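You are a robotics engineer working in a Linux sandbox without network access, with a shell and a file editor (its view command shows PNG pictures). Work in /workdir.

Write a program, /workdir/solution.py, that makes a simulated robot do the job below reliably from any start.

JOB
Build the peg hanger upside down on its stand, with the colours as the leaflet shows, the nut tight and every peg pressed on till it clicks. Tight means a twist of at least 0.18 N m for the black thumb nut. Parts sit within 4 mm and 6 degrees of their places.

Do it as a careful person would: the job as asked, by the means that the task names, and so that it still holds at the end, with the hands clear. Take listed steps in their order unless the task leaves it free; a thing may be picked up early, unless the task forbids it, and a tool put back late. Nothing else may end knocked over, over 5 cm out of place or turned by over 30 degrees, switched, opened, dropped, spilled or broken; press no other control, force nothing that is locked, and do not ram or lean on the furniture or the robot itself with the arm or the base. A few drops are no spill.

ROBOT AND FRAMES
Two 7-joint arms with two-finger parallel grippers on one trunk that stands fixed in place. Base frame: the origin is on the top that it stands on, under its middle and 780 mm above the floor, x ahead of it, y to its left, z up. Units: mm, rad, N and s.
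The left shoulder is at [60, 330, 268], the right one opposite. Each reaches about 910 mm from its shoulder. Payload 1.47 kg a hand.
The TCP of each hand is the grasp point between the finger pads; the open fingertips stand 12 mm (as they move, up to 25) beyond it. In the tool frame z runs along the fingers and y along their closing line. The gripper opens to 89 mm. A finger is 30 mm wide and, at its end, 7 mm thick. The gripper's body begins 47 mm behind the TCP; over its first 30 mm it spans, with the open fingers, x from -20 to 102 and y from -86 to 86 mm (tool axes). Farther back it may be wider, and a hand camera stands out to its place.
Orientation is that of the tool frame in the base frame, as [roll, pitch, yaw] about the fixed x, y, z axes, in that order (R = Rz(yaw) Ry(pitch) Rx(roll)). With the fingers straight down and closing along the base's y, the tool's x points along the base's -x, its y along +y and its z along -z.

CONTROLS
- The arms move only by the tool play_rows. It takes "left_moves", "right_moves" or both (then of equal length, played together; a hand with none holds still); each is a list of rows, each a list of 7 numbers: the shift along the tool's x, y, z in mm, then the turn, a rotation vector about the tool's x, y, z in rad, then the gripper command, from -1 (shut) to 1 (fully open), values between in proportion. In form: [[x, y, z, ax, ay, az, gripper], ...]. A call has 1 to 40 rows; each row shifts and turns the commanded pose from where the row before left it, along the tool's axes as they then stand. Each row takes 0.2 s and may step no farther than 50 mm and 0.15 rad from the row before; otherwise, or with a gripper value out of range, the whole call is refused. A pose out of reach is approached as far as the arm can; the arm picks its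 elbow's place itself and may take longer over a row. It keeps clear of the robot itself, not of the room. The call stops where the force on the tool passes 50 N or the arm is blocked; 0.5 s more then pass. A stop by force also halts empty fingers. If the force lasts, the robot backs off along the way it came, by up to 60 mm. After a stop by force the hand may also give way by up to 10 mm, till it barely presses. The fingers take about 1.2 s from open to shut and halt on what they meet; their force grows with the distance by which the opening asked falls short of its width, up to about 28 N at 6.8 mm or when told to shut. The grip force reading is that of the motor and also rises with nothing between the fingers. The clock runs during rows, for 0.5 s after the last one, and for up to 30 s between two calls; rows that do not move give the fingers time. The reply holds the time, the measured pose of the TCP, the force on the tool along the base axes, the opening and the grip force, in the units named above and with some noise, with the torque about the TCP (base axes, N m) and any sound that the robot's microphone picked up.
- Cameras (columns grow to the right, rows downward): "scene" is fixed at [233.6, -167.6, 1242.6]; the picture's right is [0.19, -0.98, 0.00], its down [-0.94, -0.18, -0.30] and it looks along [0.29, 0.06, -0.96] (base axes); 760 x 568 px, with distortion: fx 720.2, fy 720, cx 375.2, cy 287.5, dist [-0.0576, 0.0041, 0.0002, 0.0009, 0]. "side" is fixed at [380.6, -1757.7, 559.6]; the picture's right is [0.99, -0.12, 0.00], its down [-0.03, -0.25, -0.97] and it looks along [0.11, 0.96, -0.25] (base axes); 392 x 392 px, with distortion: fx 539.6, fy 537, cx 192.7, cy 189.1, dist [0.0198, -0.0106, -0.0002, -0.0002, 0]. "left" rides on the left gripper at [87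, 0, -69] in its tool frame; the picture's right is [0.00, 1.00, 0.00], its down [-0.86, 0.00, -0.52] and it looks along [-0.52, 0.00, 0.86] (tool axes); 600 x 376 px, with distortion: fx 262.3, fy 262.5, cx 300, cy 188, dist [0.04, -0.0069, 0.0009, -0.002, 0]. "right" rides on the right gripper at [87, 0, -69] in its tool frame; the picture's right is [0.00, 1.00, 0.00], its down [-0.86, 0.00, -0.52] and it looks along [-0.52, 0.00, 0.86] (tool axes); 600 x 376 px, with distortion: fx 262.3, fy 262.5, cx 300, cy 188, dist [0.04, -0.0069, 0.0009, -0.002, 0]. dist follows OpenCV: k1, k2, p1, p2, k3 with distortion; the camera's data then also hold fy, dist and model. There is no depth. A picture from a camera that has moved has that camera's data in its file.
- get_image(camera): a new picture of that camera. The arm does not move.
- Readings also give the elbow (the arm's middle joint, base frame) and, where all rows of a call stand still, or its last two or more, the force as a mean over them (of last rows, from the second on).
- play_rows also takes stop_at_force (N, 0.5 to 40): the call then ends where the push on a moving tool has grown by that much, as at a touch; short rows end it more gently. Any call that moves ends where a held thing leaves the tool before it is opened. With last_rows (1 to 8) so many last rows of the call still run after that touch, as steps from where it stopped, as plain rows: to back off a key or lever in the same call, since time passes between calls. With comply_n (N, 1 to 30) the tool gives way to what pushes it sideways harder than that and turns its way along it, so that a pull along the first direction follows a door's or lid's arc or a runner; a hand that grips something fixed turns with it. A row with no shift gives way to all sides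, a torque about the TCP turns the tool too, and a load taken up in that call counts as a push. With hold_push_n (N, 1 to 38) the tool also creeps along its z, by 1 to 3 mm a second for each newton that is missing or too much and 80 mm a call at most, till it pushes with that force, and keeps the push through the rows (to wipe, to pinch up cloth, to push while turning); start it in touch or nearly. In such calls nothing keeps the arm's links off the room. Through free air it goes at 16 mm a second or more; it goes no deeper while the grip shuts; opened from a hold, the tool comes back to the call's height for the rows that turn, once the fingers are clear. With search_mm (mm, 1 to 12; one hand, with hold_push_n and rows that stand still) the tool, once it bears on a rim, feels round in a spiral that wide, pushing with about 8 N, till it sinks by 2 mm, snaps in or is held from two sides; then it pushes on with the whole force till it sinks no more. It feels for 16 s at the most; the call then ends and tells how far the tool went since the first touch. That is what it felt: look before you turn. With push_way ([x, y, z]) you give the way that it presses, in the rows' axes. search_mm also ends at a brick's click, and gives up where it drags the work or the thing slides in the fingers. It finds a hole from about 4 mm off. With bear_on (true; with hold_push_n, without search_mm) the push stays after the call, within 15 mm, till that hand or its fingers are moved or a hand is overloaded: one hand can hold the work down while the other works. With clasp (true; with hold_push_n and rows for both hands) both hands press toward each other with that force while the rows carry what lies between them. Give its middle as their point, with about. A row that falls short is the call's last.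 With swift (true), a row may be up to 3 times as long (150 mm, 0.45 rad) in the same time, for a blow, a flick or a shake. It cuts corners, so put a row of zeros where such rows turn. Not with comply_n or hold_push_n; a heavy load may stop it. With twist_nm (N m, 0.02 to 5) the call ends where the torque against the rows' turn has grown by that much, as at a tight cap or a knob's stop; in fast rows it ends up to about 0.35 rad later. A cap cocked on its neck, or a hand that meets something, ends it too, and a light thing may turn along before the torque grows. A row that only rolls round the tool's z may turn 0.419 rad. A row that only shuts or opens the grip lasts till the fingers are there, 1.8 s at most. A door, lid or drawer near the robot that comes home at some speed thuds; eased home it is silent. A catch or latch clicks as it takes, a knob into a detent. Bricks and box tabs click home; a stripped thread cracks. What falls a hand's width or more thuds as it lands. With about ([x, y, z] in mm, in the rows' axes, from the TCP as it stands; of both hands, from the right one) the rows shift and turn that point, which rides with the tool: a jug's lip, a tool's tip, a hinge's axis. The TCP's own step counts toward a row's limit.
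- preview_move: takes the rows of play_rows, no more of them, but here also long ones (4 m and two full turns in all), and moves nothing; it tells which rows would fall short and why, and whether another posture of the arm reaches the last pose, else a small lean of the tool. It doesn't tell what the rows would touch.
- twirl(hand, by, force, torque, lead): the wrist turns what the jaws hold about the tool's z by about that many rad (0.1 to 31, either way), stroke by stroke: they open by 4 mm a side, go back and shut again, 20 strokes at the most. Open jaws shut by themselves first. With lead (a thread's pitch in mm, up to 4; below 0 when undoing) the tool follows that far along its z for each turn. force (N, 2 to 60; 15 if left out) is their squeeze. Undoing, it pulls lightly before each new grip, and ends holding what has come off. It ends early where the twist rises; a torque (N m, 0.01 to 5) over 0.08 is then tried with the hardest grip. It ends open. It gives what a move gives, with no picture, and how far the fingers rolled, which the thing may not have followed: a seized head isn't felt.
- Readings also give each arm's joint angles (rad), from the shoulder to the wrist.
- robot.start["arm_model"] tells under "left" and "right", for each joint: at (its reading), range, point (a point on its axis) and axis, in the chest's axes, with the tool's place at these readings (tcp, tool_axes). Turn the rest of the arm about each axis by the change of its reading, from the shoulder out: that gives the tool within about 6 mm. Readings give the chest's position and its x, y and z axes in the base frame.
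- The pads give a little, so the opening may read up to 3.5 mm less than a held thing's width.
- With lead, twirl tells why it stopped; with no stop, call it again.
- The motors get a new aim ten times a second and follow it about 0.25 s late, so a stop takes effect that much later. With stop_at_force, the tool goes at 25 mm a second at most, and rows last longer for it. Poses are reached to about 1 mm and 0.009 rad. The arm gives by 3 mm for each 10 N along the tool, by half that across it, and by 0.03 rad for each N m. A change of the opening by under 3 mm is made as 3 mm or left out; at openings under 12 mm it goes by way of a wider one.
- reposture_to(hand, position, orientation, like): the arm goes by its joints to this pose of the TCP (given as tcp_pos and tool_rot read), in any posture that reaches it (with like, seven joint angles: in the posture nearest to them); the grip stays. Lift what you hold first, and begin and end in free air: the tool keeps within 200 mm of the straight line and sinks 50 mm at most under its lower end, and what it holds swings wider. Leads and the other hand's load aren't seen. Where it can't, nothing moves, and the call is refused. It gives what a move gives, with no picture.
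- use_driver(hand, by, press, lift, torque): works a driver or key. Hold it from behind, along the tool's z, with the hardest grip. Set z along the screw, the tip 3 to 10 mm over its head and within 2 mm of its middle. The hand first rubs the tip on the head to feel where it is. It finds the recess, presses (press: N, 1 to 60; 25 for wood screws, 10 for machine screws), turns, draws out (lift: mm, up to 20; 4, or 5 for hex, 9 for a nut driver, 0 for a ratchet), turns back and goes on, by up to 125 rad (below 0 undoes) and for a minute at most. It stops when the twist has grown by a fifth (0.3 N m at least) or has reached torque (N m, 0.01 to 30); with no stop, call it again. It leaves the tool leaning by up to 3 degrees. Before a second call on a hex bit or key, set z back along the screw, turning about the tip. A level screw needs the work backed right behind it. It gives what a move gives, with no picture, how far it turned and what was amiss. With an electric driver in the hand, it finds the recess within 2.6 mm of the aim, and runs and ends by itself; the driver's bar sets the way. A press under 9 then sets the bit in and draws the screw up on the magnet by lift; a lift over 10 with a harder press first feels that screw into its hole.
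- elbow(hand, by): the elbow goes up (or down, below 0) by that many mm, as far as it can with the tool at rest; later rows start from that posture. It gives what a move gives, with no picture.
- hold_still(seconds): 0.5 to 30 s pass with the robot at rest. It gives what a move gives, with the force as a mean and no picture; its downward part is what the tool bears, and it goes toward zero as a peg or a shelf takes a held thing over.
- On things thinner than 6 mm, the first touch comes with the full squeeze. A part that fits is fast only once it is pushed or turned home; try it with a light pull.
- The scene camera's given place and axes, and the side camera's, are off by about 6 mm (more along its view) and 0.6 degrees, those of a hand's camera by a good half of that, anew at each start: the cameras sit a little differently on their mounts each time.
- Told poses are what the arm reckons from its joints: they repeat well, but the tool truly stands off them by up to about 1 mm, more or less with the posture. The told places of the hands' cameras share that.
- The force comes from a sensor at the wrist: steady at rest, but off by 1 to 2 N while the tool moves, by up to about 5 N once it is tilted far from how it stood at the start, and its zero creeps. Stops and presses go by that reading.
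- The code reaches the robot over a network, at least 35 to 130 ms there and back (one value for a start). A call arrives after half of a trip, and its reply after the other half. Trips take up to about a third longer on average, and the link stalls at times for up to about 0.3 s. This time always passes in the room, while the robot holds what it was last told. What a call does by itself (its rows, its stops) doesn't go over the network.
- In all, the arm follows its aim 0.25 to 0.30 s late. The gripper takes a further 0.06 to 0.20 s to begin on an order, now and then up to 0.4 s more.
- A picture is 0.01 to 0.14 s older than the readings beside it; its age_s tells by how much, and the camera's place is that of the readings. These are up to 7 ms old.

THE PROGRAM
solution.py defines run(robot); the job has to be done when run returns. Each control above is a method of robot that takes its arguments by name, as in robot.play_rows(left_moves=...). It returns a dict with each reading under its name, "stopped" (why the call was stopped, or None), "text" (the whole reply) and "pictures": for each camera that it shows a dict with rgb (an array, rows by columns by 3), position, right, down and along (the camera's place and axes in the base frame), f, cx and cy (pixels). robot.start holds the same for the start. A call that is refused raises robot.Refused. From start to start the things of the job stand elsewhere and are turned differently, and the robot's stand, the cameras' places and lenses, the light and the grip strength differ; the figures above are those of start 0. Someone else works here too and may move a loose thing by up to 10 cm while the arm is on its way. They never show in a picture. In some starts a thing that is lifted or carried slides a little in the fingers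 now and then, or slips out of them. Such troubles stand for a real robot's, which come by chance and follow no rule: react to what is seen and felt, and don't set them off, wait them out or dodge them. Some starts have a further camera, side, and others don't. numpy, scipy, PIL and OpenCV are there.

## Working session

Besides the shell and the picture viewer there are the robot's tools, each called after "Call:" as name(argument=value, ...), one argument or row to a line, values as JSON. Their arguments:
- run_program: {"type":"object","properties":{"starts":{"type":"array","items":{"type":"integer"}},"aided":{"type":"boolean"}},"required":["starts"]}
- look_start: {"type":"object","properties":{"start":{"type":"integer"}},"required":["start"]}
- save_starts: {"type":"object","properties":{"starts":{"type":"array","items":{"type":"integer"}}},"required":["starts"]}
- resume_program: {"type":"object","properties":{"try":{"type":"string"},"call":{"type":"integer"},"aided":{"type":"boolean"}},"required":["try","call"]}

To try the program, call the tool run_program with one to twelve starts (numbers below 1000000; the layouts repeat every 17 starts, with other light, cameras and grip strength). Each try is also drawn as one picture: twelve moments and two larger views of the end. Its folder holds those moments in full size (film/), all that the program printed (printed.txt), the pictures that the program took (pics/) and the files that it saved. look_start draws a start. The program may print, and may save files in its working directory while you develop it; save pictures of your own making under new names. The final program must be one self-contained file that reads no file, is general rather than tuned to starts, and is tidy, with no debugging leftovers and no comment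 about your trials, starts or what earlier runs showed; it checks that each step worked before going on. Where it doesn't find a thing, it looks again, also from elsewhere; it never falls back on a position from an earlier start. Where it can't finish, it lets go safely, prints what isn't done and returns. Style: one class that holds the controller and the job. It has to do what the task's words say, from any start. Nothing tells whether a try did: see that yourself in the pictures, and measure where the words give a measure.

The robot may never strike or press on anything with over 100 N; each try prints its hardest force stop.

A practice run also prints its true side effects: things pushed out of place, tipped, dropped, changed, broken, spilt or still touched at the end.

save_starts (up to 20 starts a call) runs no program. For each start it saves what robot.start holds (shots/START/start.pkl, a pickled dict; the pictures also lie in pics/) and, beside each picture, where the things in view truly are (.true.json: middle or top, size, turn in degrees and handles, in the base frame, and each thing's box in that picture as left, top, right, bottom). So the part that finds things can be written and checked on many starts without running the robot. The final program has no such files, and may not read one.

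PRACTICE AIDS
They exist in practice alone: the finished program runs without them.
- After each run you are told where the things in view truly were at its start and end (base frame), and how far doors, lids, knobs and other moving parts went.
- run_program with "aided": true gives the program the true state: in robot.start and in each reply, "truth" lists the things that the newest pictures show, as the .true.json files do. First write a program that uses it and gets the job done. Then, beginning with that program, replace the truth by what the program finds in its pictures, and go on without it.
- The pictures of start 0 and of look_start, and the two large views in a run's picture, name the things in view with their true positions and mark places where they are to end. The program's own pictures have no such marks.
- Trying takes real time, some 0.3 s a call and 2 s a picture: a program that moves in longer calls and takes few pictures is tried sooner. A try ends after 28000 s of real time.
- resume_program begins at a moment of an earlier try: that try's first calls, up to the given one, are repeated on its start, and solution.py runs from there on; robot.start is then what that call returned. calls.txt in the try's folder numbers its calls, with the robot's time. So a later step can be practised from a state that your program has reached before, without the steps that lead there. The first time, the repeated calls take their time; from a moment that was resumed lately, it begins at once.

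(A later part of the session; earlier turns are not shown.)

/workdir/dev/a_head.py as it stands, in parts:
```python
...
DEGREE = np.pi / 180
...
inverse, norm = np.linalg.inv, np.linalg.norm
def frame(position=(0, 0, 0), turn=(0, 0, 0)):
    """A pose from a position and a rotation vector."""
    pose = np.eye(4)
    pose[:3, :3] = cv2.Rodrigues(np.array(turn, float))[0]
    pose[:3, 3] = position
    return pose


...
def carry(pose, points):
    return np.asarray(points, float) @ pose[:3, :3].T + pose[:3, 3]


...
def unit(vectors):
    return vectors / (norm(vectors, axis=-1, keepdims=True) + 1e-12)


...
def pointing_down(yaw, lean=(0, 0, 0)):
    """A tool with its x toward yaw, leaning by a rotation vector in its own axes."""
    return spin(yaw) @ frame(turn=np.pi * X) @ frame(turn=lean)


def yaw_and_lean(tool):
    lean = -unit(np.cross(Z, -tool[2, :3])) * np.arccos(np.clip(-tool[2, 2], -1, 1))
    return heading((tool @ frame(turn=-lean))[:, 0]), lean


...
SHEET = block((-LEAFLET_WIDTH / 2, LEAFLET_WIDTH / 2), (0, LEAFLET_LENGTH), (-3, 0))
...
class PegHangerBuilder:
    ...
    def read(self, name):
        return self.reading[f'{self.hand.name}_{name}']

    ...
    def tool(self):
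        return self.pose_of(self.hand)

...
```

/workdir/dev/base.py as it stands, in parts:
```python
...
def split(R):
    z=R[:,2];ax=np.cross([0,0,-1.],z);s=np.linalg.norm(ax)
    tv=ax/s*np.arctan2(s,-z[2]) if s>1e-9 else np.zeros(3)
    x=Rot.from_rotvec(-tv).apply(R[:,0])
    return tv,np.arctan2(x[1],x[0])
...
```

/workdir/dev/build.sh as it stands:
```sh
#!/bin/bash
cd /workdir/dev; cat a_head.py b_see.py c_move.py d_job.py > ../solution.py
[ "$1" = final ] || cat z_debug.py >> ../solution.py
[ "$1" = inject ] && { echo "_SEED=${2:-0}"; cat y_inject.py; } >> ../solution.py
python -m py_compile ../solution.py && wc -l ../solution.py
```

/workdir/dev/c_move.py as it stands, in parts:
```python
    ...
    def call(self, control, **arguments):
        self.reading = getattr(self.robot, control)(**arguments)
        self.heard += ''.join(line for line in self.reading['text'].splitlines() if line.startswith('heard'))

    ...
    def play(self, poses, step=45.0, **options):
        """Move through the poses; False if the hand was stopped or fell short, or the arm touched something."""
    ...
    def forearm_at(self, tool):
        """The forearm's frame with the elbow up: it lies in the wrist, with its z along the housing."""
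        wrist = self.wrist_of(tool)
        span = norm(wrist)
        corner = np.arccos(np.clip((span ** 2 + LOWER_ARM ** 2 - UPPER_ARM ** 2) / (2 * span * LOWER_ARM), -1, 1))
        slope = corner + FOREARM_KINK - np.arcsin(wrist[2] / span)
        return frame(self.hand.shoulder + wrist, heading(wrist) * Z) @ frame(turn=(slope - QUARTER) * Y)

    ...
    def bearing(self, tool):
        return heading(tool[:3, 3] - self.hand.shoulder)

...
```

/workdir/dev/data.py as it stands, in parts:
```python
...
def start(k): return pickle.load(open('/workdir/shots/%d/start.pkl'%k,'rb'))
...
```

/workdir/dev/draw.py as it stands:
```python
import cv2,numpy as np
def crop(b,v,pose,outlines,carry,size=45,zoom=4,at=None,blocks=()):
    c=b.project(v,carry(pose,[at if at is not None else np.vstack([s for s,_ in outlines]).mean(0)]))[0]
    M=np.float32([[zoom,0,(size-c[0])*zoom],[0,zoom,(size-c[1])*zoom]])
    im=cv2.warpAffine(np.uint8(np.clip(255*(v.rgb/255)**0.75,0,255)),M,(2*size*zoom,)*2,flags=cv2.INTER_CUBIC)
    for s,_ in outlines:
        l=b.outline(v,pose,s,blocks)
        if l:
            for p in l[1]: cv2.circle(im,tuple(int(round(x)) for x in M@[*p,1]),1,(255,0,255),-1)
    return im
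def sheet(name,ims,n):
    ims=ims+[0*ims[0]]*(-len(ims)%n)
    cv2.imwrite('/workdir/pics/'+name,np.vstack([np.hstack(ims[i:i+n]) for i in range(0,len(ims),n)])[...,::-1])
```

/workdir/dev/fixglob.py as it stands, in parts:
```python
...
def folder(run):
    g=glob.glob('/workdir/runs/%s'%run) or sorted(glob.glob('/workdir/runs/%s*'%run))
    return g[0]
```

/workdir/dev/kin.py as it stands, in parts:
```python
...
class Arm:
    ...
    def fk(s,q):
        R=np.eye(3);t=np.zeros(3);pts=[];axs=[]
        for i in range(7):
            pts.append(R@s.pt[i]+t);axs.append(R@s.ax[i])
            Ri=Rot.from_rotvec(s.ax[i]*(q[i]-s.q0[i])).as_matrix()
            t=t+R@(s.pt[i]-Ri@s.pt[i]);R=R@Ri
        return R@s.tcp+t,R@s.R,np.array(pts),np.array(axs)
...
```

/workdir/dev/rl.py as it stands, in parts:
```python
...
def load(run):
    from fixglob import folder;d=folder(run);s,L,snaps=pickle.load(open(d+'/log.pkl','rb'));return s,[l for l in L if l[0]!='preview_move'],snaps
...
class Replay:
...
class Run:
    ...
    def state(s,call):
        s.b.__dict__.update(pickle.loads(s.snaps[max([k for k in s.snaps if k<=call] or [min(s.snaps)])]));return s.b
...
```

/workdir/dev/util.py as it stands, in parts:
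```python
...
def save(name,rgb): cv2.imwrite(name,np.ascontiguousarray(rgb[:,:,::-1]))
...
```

```bash
cd /workdir/dev; cat fixglob.py; d=$(python -c "from fixglob import folder;print(folder('031_start116'))"); echo $d; python sm.py 031_start116 | cut -c1-900; awk '/#11[5-9] |#12[0-9] |#13[0-9] /,/#140 /' $d/trace.txt | head -60 | cut -c1-260
```

```text
import glob
def folder(run):
    g=glob.glob('/workdir/runs/%s'%run) or sorted(glob.glob('/workdir/runs/%s*'%run))
    return g[0]
/workdir/runs/031_start116
~ ~ ~ at stand [0.57 0.82 1.66] | arm@54: L-0 | arm@81: BAD[#95 mething outside); the commanded pose is now the measured one] STOP[#95  the arm was blocked (forearm on something ou] L52 BAD[#96 t press of base, trunk or arm so far: 53 N | stops so far: 1] BAD[#99  arm was blocked; the commanded pose is now the measured one] STOP[#99  the arm was blocked; the commanded pose is n] L49 BAD[#100 t press of base, trunk or arm so far: 53 N | stops so far: 2] BAD[#103  arm was blocked; the commanded pose is now the measured one] STOP[#103  the arm was blocked; the commanded pose is n] L49 BAD[#104 t press of base, trunk or arm so far: 53 N | stops so far: 3] BAD[#107 mething outside); the commanded pose is now the measured one] STOP[#107  the arm was blocked (forearm on something ou] L51 BAD[#108 t press of base, trunk or arm so far: 53 N | stops so far: 4] BAD[#111  arm was blocked; the comman
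    #115 play_ t226 r [402.1, -31.7, 169.9] F [-0.1, -0.1, -0.8] w 14.0 j 0.5 0.3 0.7 2.2 1.9 -0.9 -1.0 the right forearm leant on something, up to 55 N | hardest press of base, trunk or arm so far: 54 N | stops so far: 6 | stopped in row 8 (right hand): the a
  = lower P(410.9 -39.9 88.8 y179.7 t0.0) -> 50.45  pic 33 0.0s
    #116 play_ t227 r [402.5, -31.1, 174.9] F [0.1, 0.2, -0.3] w 14.0 j 0.5 0.3 0.7 2.2 1.9 -0.9 -1.0 the right forearm leant on something, up to 6 N | hardest press of base, trunk or arm so far: 54 N | stops so far: 6
    #117 play_ t228 r [383.5, -38.4, 183.9] F [0.1, 0.4, -0.3] w 14.0 j 0.5 0.2 0.7 2.2 2.0 -0.9 -1.1 hardest press of base, trunk or arm so far: 54 N | stops so far: 6
  = measure_grip . -> None 0.77 n54 0.77 n54 slid [ 0.  -0.   0.1] now P(371.9 -38.4 153.2 y179.5 t0.3)TRUE [372.0, -38.0, 164.0] y180.0 t0 d[0.1 0.4 0.8] pic 34 0.0s
  = measure_hub [.] -> True fit(P(491.1 -38.8 88.8 y89.7 t0.0) 0.92 n55) fit(P(490.9 -38.9 88.8 y89.6 t0.0) 0.77 n82) pic 34 0.0s
    #119 play_ t230 r [401.9, -27.1, 170.4] F [0.0, 0.3, -0.3] w 14.0 j 0.5 0.3 0.7 2.2 1.9 -0.9 -1.0 the right forearm leant on something, up to 52 N | hardest press of base, trunk or arm so far: 54 N | stops so far: 7 | stopped in row 8 (right hand): the arm
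  = lower P(410.9 -36.6 88.8 y179.6 t0.0) -> 50.95  pic 34 0.0s
    #120 play_ t231 r [402.2, -28.1, 174.5] F [0.1, 0.4, -0.3] w 14.0 j 0.5 0.3 0.7 2.2 1.9 -0.9 -1.0 the right forearm leant on something, up to 5 N | hardest press of base, trunk or arm so far: 54 N | stops so far: 7
    #121 play_ t233 r [383.0, -38.1, 184.6] F [0.1, 0.4, -0.3] w 14.0 j 0.5 0.2 0.7 2.2 2.0 -0.9 -1.1 hardest press of base, trunk or arm so far: 54 N | stops so far: 7
  = measure_grip . -> None 0.81 n56 0.81 n56 slid [ 0.2 -0.  -0.2] now P(371.4 -38.1 153.9 y179.8 t0.1)TRUE [371.0, -38.0, 165.0] y180.0 t0 d[-0.4  0.1  1.1] pic 35 0.0s
  = measure_hub [.] -> True fit(P(491.1 -38.7 88.8 y89.6 t0.0) 0.88 n53) fit(P(490.9 -38.7 88.8 y89.7 t0.0) 0.79 n85) pic 35 0.0s
    #123 play_ t234 r [397.5, -37.1, 168.7] F [-0.1, 0.3, -0.1] w 14.0 j 0.5 0.3 0.7 2.3 1.9 -0.9 -1.0 the right forearm leant on something, up to 21 N | hardest press of base, trunk or arm so far: 54 N | stops so far: 8 | stopped in row 6 (right hand): the ar
  = lower P(408.5 -38.3 88.8 y179.7 t0.0) -> 49.25  pic 35 0.0s
    #124 play_ t236 r [397.7, -38.2, 173.5] F [-0.1, 0.4, -0.3] w 14.0 j 0.5 0.2 0.7 2.2 1.9 -0.9 -1.0 the right forearm leant on something, up to 5 N | hardest press of base, trunk or arm so far: 54 N | stops so far: 8
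    #125 play_ t237 r [383.6, -38.0, 184.2] F [0.1, 0.4, -0.3] w 14.0 j 0.5 0.2 0.7 2.2 2.0 -0.9 -1.1 hardest press of base, trunk or arm so far: 54 N | stops so far: 8
  = measure_grip . -> None 0.79 n55 0.80 n56 slid [ 0.2  0.  -0.1] now P(372.0 -38.0 153.5 y179.8 t0.1)TRUE [372.0, -38.0, 164.0] y180.0 t0 d[-0.  -0.   0.5] pic 36 0.0s
  = measure_hub [.] -> True fit(P(491.1 -38.7 88.8 y89.7 t0.0) 0.87 n52) fit(P(490.9 -38.8 88.8 y89.7 t0.0) 0.81 n87) pic 36 0.0s
    #127 play_ t239 r [402.0, -34.6, 167.6] F [0.2, 0.3, -0.3] w 14.0 j 0.5 0.3 0.7 2.2 1.9 -0.9 -1.0 the right forearm leant on something, up to 25 N | hardest press of base, trunk or arm so far: 54 N | stops so far: 9 | stopped in row 7 (right hand): the arm
  = lower P(413.3 -38.4 88.8 y179.7 t0.0) -> 48.15  pic 36 0.0s
    #128 play_ t240 r [401.9, -34.8, 172.4] F [0.0, 0.4, -0.2] w 14.0 j 0.5 0.3 0.7 2.2 1.9 -0.9 -1.0 hardest press of base, trunk or arm so far: 54 N | stops so far: 9
 < insert -> None  pic 36 0.9s
 > put_aside call 128
  > ease_arm call 128
     #129 play_ t242 r [402.3, -35.1, 379.4] F [0.0, 0.3, -0.5] w 14.0 j 0.3 0.1 0.8 1.7 2.4 -1.2 -1.8 hardest press of base, trunk or arm so far: 54 N | stops so far: 9
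> put_aside call 129
 > ease_arm call 129
    #130 play_ t244 r [402.3, -35.1, 379.4] F [0.0, 0.3, -0.3] w 14.0 j 0.3 0.1 0.8 1.7 2.4 -1.2 -1.8 hardest press of base, trunk or arm so far: 54 N | stops so far: 9
```

```bash
cd /workdir/dev; d=/workdir/runs/031_start116; awk '/> mount arm.*call 81/,/#96 /' $d/trace.txt | cut -c1-200 | head -50; cat kin.py | head -60
```

```text
> mount arm call 81
 > fetch arm [seatP(410.6 -38.5 88.8 y179.8 t0.0)] call 81
  > pick armP(258.8 -322.2 8.3 y-65.9 t0.0)s1.05 [seatP(410.6 -38.5 88.8 y179.8 t0.0)] call 81
   = plan armP(258.8 -322.2 8.3 y-65.9 t0.0)s1.05 -> grasp(c19 o28 T(-11.0 -0.0 30.9 y180.0 p40 r0))  pic 25 0.1s
     #82 play_ t182 r [270.9, -349.9, 150.2] F [0.4, 0.2, 0.1] w 28.1 j 0.3 -0.5 -0.8 2.7 0.1 1.3 -2.4 
     #83 elbow t183 r [271.9, -350.3, 150.3] F [0.3, 0.4, 0.0] w 28.1 j -0.1 -0.4 -0.4 2.7 0.3 1.4 -2.6 right hand out of reach, approached as far as the arm can: row 1
     #84 play_ t186 r [270.8, -350.5, 88.8] F [0.4, 0.3, 0.3] w 28.1 j -0.0 -0.2 -0.5 2.7 0.4 1.2 -2.7 
   = travel T(271.3 -350.3 89.0 y114.1 p40 r0) -> True  pic 25 0.0s
   = examine arm -> armP(258.2 -322.6 8.1 y-65.9 t0.0)s1.04 TRUE [259.0, -322.0, 19.0] y-66.0 t0 d[0.8 0.6 0.9] pic 26 0.1s
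     #86 play_ t188 r [268.1, -344.7, 81.2] F [0.2, 0.0, 0.2] w 28.1 j -0.0 -0.2 -0.5 2.7 0.4 1.2 -2.7 
     #87 play_ t190 r [258.5, -323.3, 52.9] F [0.2, 0.2, 0.1] w 28.1 j 0.0 -0.1 -0.5 2.8 0.5 1.0 -2.8 
     #88 play_ t192 r [254.1, -311.9, 38.9] F [0.3, 0.2, 0.0] w 28.1 j 0.0 -0.1 -0.4 2.8 0.5 1.0 -2.8 
     #89 play_ t193 r [254.0, -311.9, 38.8] F [0.4, 0.2, 0.0] w 14.0 j 0.0 -0.1 -0.4 2.8 0.5 1.0 -2.8 
   = grip_confirmed -> True fit(T(-28.4 -0.3 16.4 y180.0 p-41 r-0) 0.97 n65) pic 27 0.0s
     #91 play_ t195 r [253.5, -312.2, 51.4] F [0.3, 0.2, -0.2] w 14.0 j 0.0 -0.1 -0.4 2.8 0.5 1.0 -2.8 
     #92 play_ t197 r [268.3, -343.5, 91.7] F [0.3, 0.4, -0.2] w 14.0 j -0.0 -0.2 -0.5 2.7 0.4 1.2 -2.7 
  < pick -> True  pic 27 0.3s
 < fetch -> None  pic 27 0.8s
 > insert [seatP(410.6 -38.5 88.8 y179.8 t0.0)] call 92
    #93 play_ t201 r [383.1, -37.3, 184.8] F [0.0, 0.3, -0.7] w 14.0 j 0.5 0.2 0.7 2.3 2.0 -0.9 -1.1 
  = travel T(383.4 -38.4 184.3 y-0.2 p40 r0) -> True  pic 27 0.0s
  = measure_grip . -> None 0.87 n59 0.85 n58 slid [ 0.6 -0.  -0.8] now P(371.6 -37.2 154.1 y179.8 t0.2)TRUE [372.0, -37.0, 165.0] y180.0 t0 d[0.4 0.2 0.9] pic 28 0.0s
  = measure_hub [.] -> True fit(P(491.2 -39.0 88.8 y89.8 t0.0) 0.86 n51) fit(P(491.1 -39.1 88.8 y89.4 t0.0) 0.80 n85) pic 28 0.0s
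    #95 play_ t204 r [403.2, -30.7, 171.2] F [-0.1, 0.0, -0.2] w 14.0 j 0.5 0.3 0.7 2.2 1.9 -0.9 -1.0 the right forearm leant on something, up to 55 N | hardest press of base, trunk or arm so far: 53 
  = lower P(411.1 -38.2 88.8 y179.4 t0.0) -> 51.75  pic 28 0.0s
    #96 play_ t205 r [402.4, -30.1, 175.6] F [0.0, 0.2, -0.4] w 14.0 j 0.5 0.3 0.7 2.2 1.9 -0.9 -1.0 the right forearm leant on something, up to 11 N | hardest press of base, trunk or arm so far: 53 N
import numpy as np, pickle
from scipy.spatial.transform import Rotation as Rot
class Arm:
    def __init__(s,m,chest):
        s.q0=np.array(m['at']);s.rng=np.array(m['range']);s.pt=np.array(m['point'])+chest
        s.ax=np.array(m['axis']);s.ax/=np.linalg.norm(s.ax,axis=1)[:,None]
        s.tcp=np.array(m['tcp'])+chest;s.R=np.array(m['tool_axes']).T
    def fk(s,q):
        R=np.eye(3);t=np.zeros(3);pts=[];axs=[]
        for i in range(7):
            pts.append(R@s.pt[i]+t);axs.append(R@s.ax[i])
            Ri=Rot.from_rotvec(s.ax[i]*(q[i]-s.q0[i])).as_matrix()
            t=t+R@(s.pt[i]-Ri@s.pt[i]);R=R@Ri
        return R@s.tcp+t,R@s.R,np.array(pts),np.array(axs)
    def ik(s,p,R,q,n=100):
        q=np.array(q,float)
        for _ in range(n):
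            p1,R1,pts,axs=s.fk(q)
            e=np.r_[(p-p1)/300,Rot.from_matrix(R@R1.T).as_rotvec()]
            if np.linalg.norm(e)<1e-4: break
            J=np.r_[np.cross(axs,p1-pts).T/300,axs.T]
            dq=J.T@np.linalg.solve(J@J.T+1e-3*np.eye(6),e)
            q=np.clip(q+dq*min(1,0.3/np.abs(dq).max()),s.rng[:,0],s.rng[:,1])
        return q,np.linalg.norm(e[:3])*300,np.linalg.norm(e[3:])
```

```bash
cd /workdir/dev; cat > f1.py <<'E'
from rl import *
import os
rows=[]
for d in sorted(glob.glob('/workdir/runs/0[23][0-9]_start*')):
    if not os.path.exists(d+'/log.pkl') or int(d.split('/')[-1][:3])<26: continue
    s,L,snaps=pickle.load(open(d+'/log.pkl','rb'))
    if 'pictures' not in s or 'left' not in s['pictures']: continue
    L=[l for l in L if l[0]!='preview_move']
    try: b=PegHangerBuilder(Replay(s))
    except Exception as e: continue
    was=False
    for i,(n,k,r) in enumerate(L,1):
        if n=='get_image': continue
        h='left' if 'left_moves' in k or k.get('hand')=='left' else 'right'
        b.reading=r;b.hand=getattr(b,h);t=b.tool;j=b.read('joint angles')
        v=(inverse(b.forearm_at(t))@t)[:3,2]
        rows.append((*v,j[4],j[5],j[6]))
        fl=j[5]<0.1 or abs(j[4])>1.9
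        if fl and not was: print(d[-12:],i,n,h,t[:3,3].round(),np.round(j,1),v.round(2),np.degrees(np.r_[yaw_and_lean(t)[0],yaw_and_lean(t)[1][:2]]).round())
        was=fl
print(s['arm_model']['right']['range'])
r=np.array(rows);np.save('/tmp/rows.npy',r);print(len(r))
ok=r[:,4]>0
ang=np.arccos(-r[:,2]);print('bend vs j6',np.percentile((ang-r[:,4])[ok],[1,10,50,90,99]))
a5=np.arctan2(r[:,1],r[:,0]);print(r[ok][::900].round(2))
print('j6 pct',np.percentile(r[:,4],[0.1,1,5,25]))
E
python f1.py
```

```text
/026_start12 25 play_rows right [437. -74. 150.] [ 1.  -0.2 -0.5  2.7 -0.4  0.1  0.3] [-0.08 -0.   -1.  ] [34. -0. 30.]
/026_start12 579 play_rows right [ 464. -170.  162.] [ 1.  -0.3 -0.6  2.7 -1.9  0.5 -1. ] [ 0.35 -0.41 -0.84] [180.  -0. -50.]
/026_start13 28 play_rows right [425. -86. 149.] [-2.2  0.2  2.7  2.7 -0.5  0.1  0.4] [-0.07 -0.   -1.  ] [34. -0. 30.]
/026_start13 103 play_rows right [ 366. -117.   86.] [-1.4  0.7  1.6  2.8 -1.9  0.3  1.1] [ 0.31  0.18 -0.93] [49. -0. 34.]
/026_start15 27 play_rows right [435. -82. 150.] [ 0.9 -0.2 -0.4  2.7 -0.3  0.1  0.2] [-0.08 -0.   -1.  ] [34. -0. 30.]
/026_start15 148 play_rows right [ 416. -197.   94.] [-0.6 -0.3  1.   2.8 -1.1  0.1  1.8] [ 0.06 -0.42 -0.91] [-14.   0.  34.]
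/026_start15 152 play_rows right [ 451. -207.   40.] [-1.7 -0.3  2.   2.5 -1.9  0.1  2.5] [ 0.29 -0.38 -0.88] [-14.  -0.  34.]
/026_start16 27 play_rows right [424. -71. 151.] [ 0.9 -0.2 -0.4  2.7 -0.4  0.1  0.3] [-0.07 -0.   -1.  ] [35. -0. 30.]
s/026_start5 25 play_rows right [420. -72. 150.] [ 0.8 -0.2 -0.3  2.7 -0.3  0.1  0.2] [-0.08 -0.   -1.  ] [36. -0. 30.]
s/026_start9 26 play_rows right [428. -85. 149.] [ 0.8 -0.2 -0.3  2.7 -0.3  0.1  0.2] [-0.07  0.   -1.  ] [34.  0. 30.]
027_start100 24 play_rows right [440. -73. 150.] [ 0.6 -0.1 -0.   2.7 -0.   0.1  0. ] [-0.07  0.   -1.  ] [34.  0. 30.]
027_start101 26 play_rows right [422. -85. 150.] [ 0.7 -0.2 -0.2  2.7 -0.2  0.1  0.2] [-0.08 -0.01 -1.  ] [34. -0. 30.]
027_start102 25 play_rows right [421. -88. 149.] [ 0.8 -0.2 -0.3  2.7 -0.3  0.1  0.2] [-0.08  0.   -1.  ] [34.  0. 30.]
027_start102 201 play_rows right [ 413. -135.   90.] [-0.8 -0.4  1.3  2.8 -1.1 -0.1  1.6] [ 0.13 -0.36 -0.92] [-0. -0. 34.]
027_start104 28 play_rows right [437. -82. 150.] [ 0.6 -0.2 -0.1  2.7 -0.1  0.1  0.1] [-0.08 -0.   -1.  ] [33. -0. 30.]
027_start105 26 play_rows right [434. -88. 150.] [ 0.8 -0.2 -0.3  2.7 -0.3  0.1  0.2] [-0.07  0.   -1.  ] [33.  0. 30.]
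027_start106 28 play_rows right [418. -69. 150.] [-2.2  0.2  2.7  2.7 -0.4  0.1  0.3] [-0.07  0.   -1.  ] [36.  0. 30.]
027_start107 26 play_rows right [428. -79. 151.] [ 0.9 -0.2 -0.3  2.7 -0.3  0.1  0.2] [-0.08 -0.   -1.  ] [34. -0. 30.]
027_start108 24 play_rows right [440. -74. 150.] [ 0.7 -0.1 -0.1  2.7 -0.1  0.1  0.1] [-0.08 -0.   -1.  ] [34. -0. 30.]
027_start109 25 play_rows right [429. -79. 150.] [ 1.  -0.2 -0.4  2.7 -0.4  0.1  0.3] [-0.07 -0.   -1.  ] [34. -0. 30.]
027_start110 25 play_rows right [420. -75. 150.] [ 0.8 -0.2 -0.2  2.7 -0.2  0.1  0.1] [-0.08  0.   -1.  ] [36.  0. 30.]
027_start111 25 play_rows right [440. -84. 146.] [ 1.  -0.2 -0.5  2.7 -0.4  0.1  0.3] [-0.06 -0.   -1.  ] [33. -0. 30.]
031_start100 24 play_rows right [441. -73. 150.] [ 0.6 -0.1 -0.   2.7 -0.   0.1  0. ] [-0.08 -0.   -1.  ] [34. -0. 30.]
031_start103 25 play_rows right [430. -85. 149.] [ 0.6 -0.2 -0.   2.7 -0.   0.1  0. ] [-0.07 -0.   -1.  ] [34. -0. 30.]
031_start109 25 play_rows right [428. -79. 150.] [ 1.  -0.2 -0.4  2.7 -0.4  0.1  0.3] [-0.08 -0.01 -1.  ] [34. -0. 30.]
031_start112 24 play_rows right [443. -76. 150.] [ 1.  -0.1 -0.5  2.7 -0.4  0.1  0.3] [-0.07 -0.01 -1.  ] [33. -0. 30.]
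031_start113 27 play_rows right [442. -63. 150.] [ 0.7 -0.1 -0.1  2.7 -0.1  0.1  0. ] [-0.07 -0.   -1.  ] [35. -0. 30.]
031_start114 26 play_rows right [439. -87. 150.] [ 0.4 -0.2  0.1  2.7  0.1  0.1 -0. ] [-0.08 -0.01 -1.  ] [33. -0. 30.]
031_start115 26 play_rows right [431. -71. 150.] [ 0.9 -0.2 -0.3  2.7 -0.3  0.1  0.2] [-0.08 -0.   -1.  ] [35. -0. 30.]
031_start116 27 play_rows right [423. -78. 150.] [ 0.8 -0.2 -0.3  2.7 -0.3  0.1  0.2] [-0.08 -0.01 -1.  ] [35. -0. 30.]
031_start116 93 play_rows right [383. -37. 185.] [ 0.5  0.2  0.7  2.3  2.  -0.9 -1.1] [-0.23 -0.56 -0.8 ] [-0.  0. 40.]
031_start226 24 play_rows right [438. -72. 150.] [ 1.1 -0.2 -0.5  2.7 -0.4  0.1  0.3] [-0.08  0.   -1.  ] [35.  0. 30.]
031_start242 28 play_rows right [438. -74. 150.] [ 1.  -0.2 -0.5  2.7 -0.4  0.1  0.3] [-0.07  0.   -1.  ] [34.  0. 30.]
031_start254 27 play_rows right [422. -77. 150.] [ 0.9 -0.2 -0.4  2.7 -0.4  0.1  0.3] [-0.07 -0.01 -1.  ] [35. -0. 30.]
031_start258 26 play_rows right [426. -77. 150.] [ 0.7 -0.2 -0.2  2.7 -0.1  0.1  0.1] [-0.08  0.01 -1.  ] [35.  0. 30.]
[[-3.05433, 3.05433], [-2.02458, 2.05949], [-3.05433, 3.05433], [-0.05236, 3.15905], [-3.05433, 3.05433], [-1.65806, 3.10669], [-3.05433, 3.05433]]
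12395
bend vs j6 [-0.2  -0.03 -0.    0.03  0.1 ]
[[-1.    0.    0.06 -0.02  1.63  0.01]
 [-0.42 -0.   -0.91  0.02  0.44 -0.82]
 [-0.74 -0.01 -0.67  0.07  0.84  2.  ]
 [-0.93 -0.19 -0.32  0.25  1.25  0.5 ]
 [-0.92 -0.01 -0.38 -0.16  1.19 -1.43]
 [-0.71  0.   -0.7   0.18  0.8   0.57]
 [-0.43 -0.23 -0.87 -0.49  0.52  1.15]
 [-0.78 -0.   -0.62  0.19  0.91  2.17]
 [-0.96  0.   -0.28 -0.04  1.28  2.23]
 [-0.73  0.25 -0.64  0.25  0.86 -2.7 ]
 [-0.95 -0.31 -0.1   0.02  1.44  2.29]
 [-0.8  -0.   -0.59 -0.06  0.94 -1.05]
 [-0.83 -0.   -0.56  0.35  1.02 -0.24]
 [-0.9   0.32 -0.3   0.24  1.24 -1.96]]
j6 pct [-0.86  0.22  0.55  0.85]
```

```bash
cd /workdir/dev; cat > f2.py <<'E'
from rl import *
from kin import Arm
R=Run('031_start116');b=R.state(95);r=R.L[94][2];b.reading=r;b.hand=b.right
a=Arm(R.start['arm_model']['right'],np.array(R.start['chest position']))
p,Rm,pts,axs=a.fk(r['right_joint angles']);print(p,r['right_elbow']);print(pts.round());print(axs.round(2))
print('model wrist',b.forearm_at(b.tool)[:3,3]);print('leaflet',carry(b.leaflet,SHEET)[::2].round())
print([ (t['name'],t['centre']) for t in r.get('truth',[])][:3])
print(r['text'][-600:])
E
python f2.py
```

```text
[403.05 -30.48 171.61] [143.1, -244.1, 541.0]
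[[  60. -330.  268.]
 [  60. -330.  268.]
 [ 126. -293.  551.]
 [ 142. -244.  541.]
 [ 209.   29.  331.]
 [ 209.   29.  331.]
 [ 305.  -33.  285.]]
[[ 0.    0.    1.  ]
 [-0.49  0.87  0.  ]
 [ 0.22  0.13  0.97]
 [-0.92  0.35  0.17]
 [ 0.11  0.65 -0.76]
 [ 0.63  0.54  0.56]
 [ 0.66  0.02 -0.75]]
model wrist [210.01 -97.66 329.24]
leaflet [[ 263. -123.   15.]
 [ 147.  -12.  265.]
 [ 551.  183.   13.]
 [ 435.  293.  263.]]
[('grey hanger arm', [256.0, -149.0, 19.0]), ('grey hanger arm', [381.0, -102.0, 19.0]), ('grey hanger arm', [392.0, -30.0, 151.0])]
.2]
right_wrist_torque: [0.04, -0.01, 0.02]
right_grip_width: 14.0
right_grasp_force: 28.5
right_joint angles: [0.517, 0.26, 0.705, 2.244, 1.868, -0.86, -0.979]
right_elbow: [143.1, -244.1, 541.0]
right joints allow a turn about the tool's z of: [4.014, -2.094]
the right forearm leant on something, up to 55 N
chest position: [0.0, -0.1, 268.2]
chest axes: [[1.0, 0.0, 0.0], [0.0, 1.0, 0.0], [0.0, 0.0, 1.0]]
hardest press of base, trunk or arm so far: 53 N
stops so far: 1
stopped in row 8 (right hand): the arm was blocked (forearm on something outside); the commanded pose is now the measured one
```

```bash
cd /workdir/dev; cat > p_flip.py <<'E'
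def probe(b):
    b.hand=b.right; b.aim=b.tool; b.opening=0
    q0=list(b.read('joint angles')); p0=list(b.read('tcp_pos')); o0=list(b.read('tool_rot'))
    print('from',q0,p0)
    def rep(pose,like):
        try:
            b.call('reposture_to',hand='right',position=pose[:3,3].tolist(),orientation=Rotation.from_matrix(pose[:3,:3]).as_euler('xyz').tolist(),like=like)
        except b.robot.Refused as e:
            return 'refused '+str(e)[:60]
        return 'ok '+str(np.round(b.read('joint angles'),1))+' w%.0f'%b.width
    t0=b.tool; h=b.bearing(t0)
    for dr,z,pitch in ((0,380,0),(100,380,0),(100,380,30),(100,380,50),(200,420,50),(200,420,70),(0,380,50),(150,300,40)):
        pose=frame((*t0[:2,3],z),h*Z)@frame(dr*X)@pointing_down(0,pitch*DEGREE*Y)
        r=rep(pose,[h,0,0,1.8,0,1.4-pitch*DEGREE,0]);print(dr,z,pitch,r)
        if r.startswith('ok'):
            print('  back',rep(t0,q0))
            if b.read('joint angles')[5]>0: break
E
python mk.py 031_start116 129 p_flip.py; grep -n "reposture" -A12 /workdir/dev/h4.py | head -5
```

```text
1714 ../solution.py
snapshots [54, 81]
resume at call 142
```

Call:
resume_program(
  try="031_start116",
  call=142,
)

```text
start 116: the program ran to its end; ended at 243 s after 8 calls; force stops 0; side effects: hanger arm is still touched; picture: runs/032_start116/film.png
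truly, at the start (base frame, mm): grey hanger arm middle [256.0, -149.0, 19.0], turned 45.0 degrees; grey hanger arm middle [381.0, -102.0, 19.0], turned -131.0 degrees; grey hanger arm middle [259.0, -322.0, 19.0], turned -66.0 degrees; grey hanger arm middle [419.0, -191.0, 19.0], turned -122.0 degrees; green clamp disc middle [287.0, -235.0, 13.0], turned -167.0 degrees; black thumb nut middle [490.0, -206.0, 16.0], turned 146.0 degrees; yellow swivel peg middle [689.0, 32.0, 39.0], turned 45.0 degrees; yellow swivel peg middle [732.0, 74.0, 39.0], turned 44.0 degrees; yellow swivel peg middle [774.0, 117.0, 39.0], turned 45.0 degrees; yellow swivel peg middle [640.0, 82.0, 39.0], turned 45.0 degrees; blue swivel peg middle [682.0, 124.0, 39.0], turned 45.0 degrees; blue swivel peg middle [725.0, 166.0, 39.0], turned 44.0 degrees; blue swivel peg middle [590.0, 132.0, 39.0], turned 45.0 degrees; blue swivel peg middle [633.0, 174.0, 39.0], turned 45.0 degrees; red swivel peg middle [676.0, 216.0, 39.0], turned 45.0 degrees; spray nozzle middle [404.0, 641.0, 199.0], turned to 90.0 degrees (shut 0.0, open 90.0)
truly, at the end (base frame, mm): grey hanger arm middle [256.0, -149.0, 19.0], turned 45.0 degrees; grey hanger arm middle [381.0, -102.0, 19.0], turned -131.0 degrees; grey hanger arm middle [391.0, -35.0, 360.0], turned -180.0 degrees; grey hanger arm middle [494.0, 41.0, 99.0], turned 87.0 degrees; green clamp disc middle [287.0, -235.0, 13.0], turned -167.0 degrees; black thumb nut middle [490.0, -206.0, 16.0], turned 146.0 degrees; yellow swivel peg middle [689.0, 32.0, 39.0], turned 45.0 degrees; yellow swivel peg middle [732.0, 74.0, 39.0], turned 44.0 degrees; yellow swivel peg middle [774.0, 117.0, 39.0], turned 45.0 degrees; yellow swivel peg middle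 [640.0, 82.0, 39.0], turned 45.0 degrees; blue swivel peg middle [683.0, 124.0, 39.0], turned 45.0 degrees; blue swivel peg middle [725.0, 166.0, 39.0], turned 44.0 degrees; blue swivel peg middle [590.0, 132.0, 39.0], turned 45.0 degrees; blue swivel peg middle [633.0, 174.0, 39.0], turned 45.0 degrees; red swivel peg middle [676.0, 216.0, 39.0], turned 45.0 degrees; green hanger hub middle [491.0, -38.0, 73.0], turned 45.0 degrees
truly, parts that move: spray nozzle turns from 0 (shut) to 90 (open) degrees: 90 at the start, 90 to 90 on the way, 90 at the end
from [0.349, 0.065, 0.766, 1.682, 2.409, -1.157, -1.815] [402.2, -35.4, 379.5]
0 380 0 refused it found no way there; nothing moved
100 380 0 refused it found no way there; nothing moved
100 380 30 refused it found no way there; nothing moved
100 380 50 refused it found no way there; nothing moved
200 420 50 refused it found no way there; nothing moved
200 420 70 refused it found no way there; nothing moved
0 380 50 refused it found no way there; nothing moved
150 300 40 refused it found no way there; nothing moved
calls 129 pics 0 time 242.2 cpu 1
```

```bash
cd /workdir/dev; cp a_head.py a_head_v8.py; cp b_see.py b_see_v8.py; cp c_move.py c_move_v8.py; cp d_job.py d_job_v8.py; cat > p_flip.py <<'E'
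def probe(b):
    b.hand=b.right; b.aim=b.tool; b.opening=0
    self=b
    def joint_motion(angles):
        start = self.robot.start
        model, motion = b.model, np.eye(4)
        for point, axis, turn in zip(np.add(model['point'], start['chest position']), model['axis'], angles - np.array(model['at'])):
            motion = motion @ frame(point, turn * unit(np.array(axis))) @ frame(-point)
        return motion
    b.model=MODEL
    def leg(goal):
        angles=np.array(b.read('joint angles')); target=angles.copy()
        for k,v in goal.items(): target[k]=v
        base=inverse(joint_motion(angles))@b.tool
        ok=b.play([joint_motion(q)@base for q in np.linspace(angles,target,16)])
        print(ok,b.tool[:3,3].round(),np.round(b.read('joint angles'),2),b.read('elbow'),b.width)
    q=b.read('joint angles')
    leg({0:q[0]+b.hand.side*b.bearing(b.tool),5:-0.6})
    leg({4:0,6:0})
    leg({5:1.0})
E
python - <<'E' >> p_flip.py
import pickle
s=pickle.load(open('/workdir/runs/031_start116/log.pkl','rb'))[0]
print('MODEL=',{k:__import__('numpy').array(v).tolist() for k,v in s['arm_model']['right'].items()})
E
tail -1 p_flip.py | cut -c1-900; python mk.py 031_start116 129 p_flip.py; python - <<'E'
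import pickle
s=pickle.load(open('/workdir/runs/031_start116/log.pkl','rb'))[0]
print(s['arm_model']['left']['axis'][0],s['arm_model']['right']['axis'][0])
E
```

```text
MODEL= {'at': [1.42541, -0.832, -0.92014, 2.01551, -0.63582, 1.68442, -2.52392], 'range': [[-3.05433, 3.05433], [-2.02458, 2.05949], [-3.05433, 3.05433], [-0.05236, 3.15905], [-3.05433, 3.05433], [-1.65806, 3.10669], [-3.05433, 3.05433]], 'point': [[60.0, -330.0, 0.0], [60.0, -330.0, 0.0], [28.6, -544.3, 197.4], [73.1, -529.2, 220.9], [371.3, -373.8, 322.1], [371.3, -373.8, 322.1], [433.5, -329.9, 225.2]], 'axis': [[0.0, 0.0, 1.0], [-0.9895, 0.1449, 0.0], [-0.1071, -0.7314, 0.6734], [-0.5216, 0.618, 0.5882], [0.8101, 0.575, 0.1144], [-0.5786, 0.8156, -0.0021], [0.0021, -0.0011, -1.0]], 'slides': [False, False, False, False, False, False, False], 'tcp': [433.8, -330.1, 75.4], 'tool_axes': [[-1.0, 0.0007, -0.0021], [0.0007, 1.0, -0.0011], [0.0021, -0.0011, -1.0]]}
1714 ../solution.py
snapshots [54, 81]
resume at call 142
[0.0, 0.0, -1.0] [0.0, 0.0, 1.0]
```

Call:
resume_program(
  try="031_start116",
  call=142,
)

```text
start 116: the program ran to its end; ended at 254 s after 3 calls; force stops 0; side effects: hanger arm is still touched; picture: runs/033_start116/film.png
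truly, at the start (base frame, mm): grey hanger arm middle [256.0, -149.0, 19.0], turned 45.0 degrees; grey hanger arm middle [381.0, -102.0, 19.0], turned -131.0 degrees; grey hanger arm middle [259.0, -322.0, 19.0], turned -66.0 degrees; grey hanger arm middle [419.0, -191.0, 19.0], turned -122.0 degrees; green clamp disc middle [287.0, -235.0, 13.0], turned -167.0 degrees; black thumb nut middle [490.0, -206.0, 16.0], turned 146.0 degrees; yellow swivel peg middle [689.0, 32.0, 39.0], turned 45.0 degrees; yellow swivel peg middle [732.0, 74.0, 39.0], turned 44.0 degrees; yellow swivel peg middle [774.0, 117.0, 39.0], turned 45.0 degrees; yellow swivel peg middle [640.0, 82.0, 39.0], turned 45.0 degrees; blue swivel peg middle [682.0, 124.0, 39.0], turned 45.0 degrees; blue swivel peg middle [725.0, 166.0, 39.0], turned 44.0 degrees; blue swivel peg middle [590.0, 132.0, 39.0], turned 45.0 degrees; blue swivel peg middle [633.0, 174.0, 39.0], turned 45.0 degrees; red swivel peg middle [676.0, 216.0, 39.0], turned 45.0 degrees; spray nozzle middle [404.0, 641.0, 199.0], turned to 90.0 degrees (shut 0.0, open 90.0)
truly, at the end (base frame, mm): grey hanger arm middle [256.0, -149.0, 19.0], turned 45.0 degrees; grey hanger arm middle [381.0, -102.0, 19.0], turned -131.0 degrees; grey hanger arm middle [593.0, -123.0, 374.0], turned -158.0 degrees; grey hanger arm middle [494.0, 41.0, 99.0], turned 87.0 degrees; green clamp disc middle [287.0, -235.0, 13.0], turned -167.0 degrees; black thumb nut middle [490.0, -206.0, 16.0], turned 146.0 degrees; yellow swivel peg middle [689.0, 32.0, 39.0], turned 45.0 degrees; yellow swivel peg middle [732.0, 74.0, 39.0], turned 44.0 degrees; yellow swivel peg middle [774.0, 117.0, 39.0], turned 45.0 degrees; yellow swivel peg middle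 [640.0, 82.0, 39.0], turned 45.0 degrees; blue swivel peg middle [683.0, 124.0, 39.0], turned 45.0 degrees; blue swivel peg middle [725.0, 166.0, 39.0], turned 44.0 degrees; blue swivel peg middle [590.0, 132.0, 39.0], turned 45.0 degrees; blue swivel peg middle [633.0, 174.0, 39.0], turned 45.0 degrees; red swivel peg middle [676.0, 216.0, 39.0], turned 45.0 degrees; spray head middle [418.0, 593.0, 111.0], turned -73.0 degrees
truly, parts that move: spray nozzle turns from 0 (shut) to 90 (open) degrees: 90 at the start, 90 to 90 on the way, 90 at the end
True [ 623. -244.  401.] [-0.04  0.05  0.42  1.67  2.47 -0.58 -1.86] [124.0, -310.9, 557.9] 14.0
True [ 631. -114.  756.] [-0.03  0.06  0.41  1.67 -0.01 -0.58  0.  ] [126.1, -311.1, 558.0] 14.0
True [ 608. -118.  390.] [-0.05  0.06  0.42  1.67 -0.01  1.    0.  ] [124.9, -310.9, 558.1] 14.0
calls 132 pics 0 time 254.0 cpu 0
```

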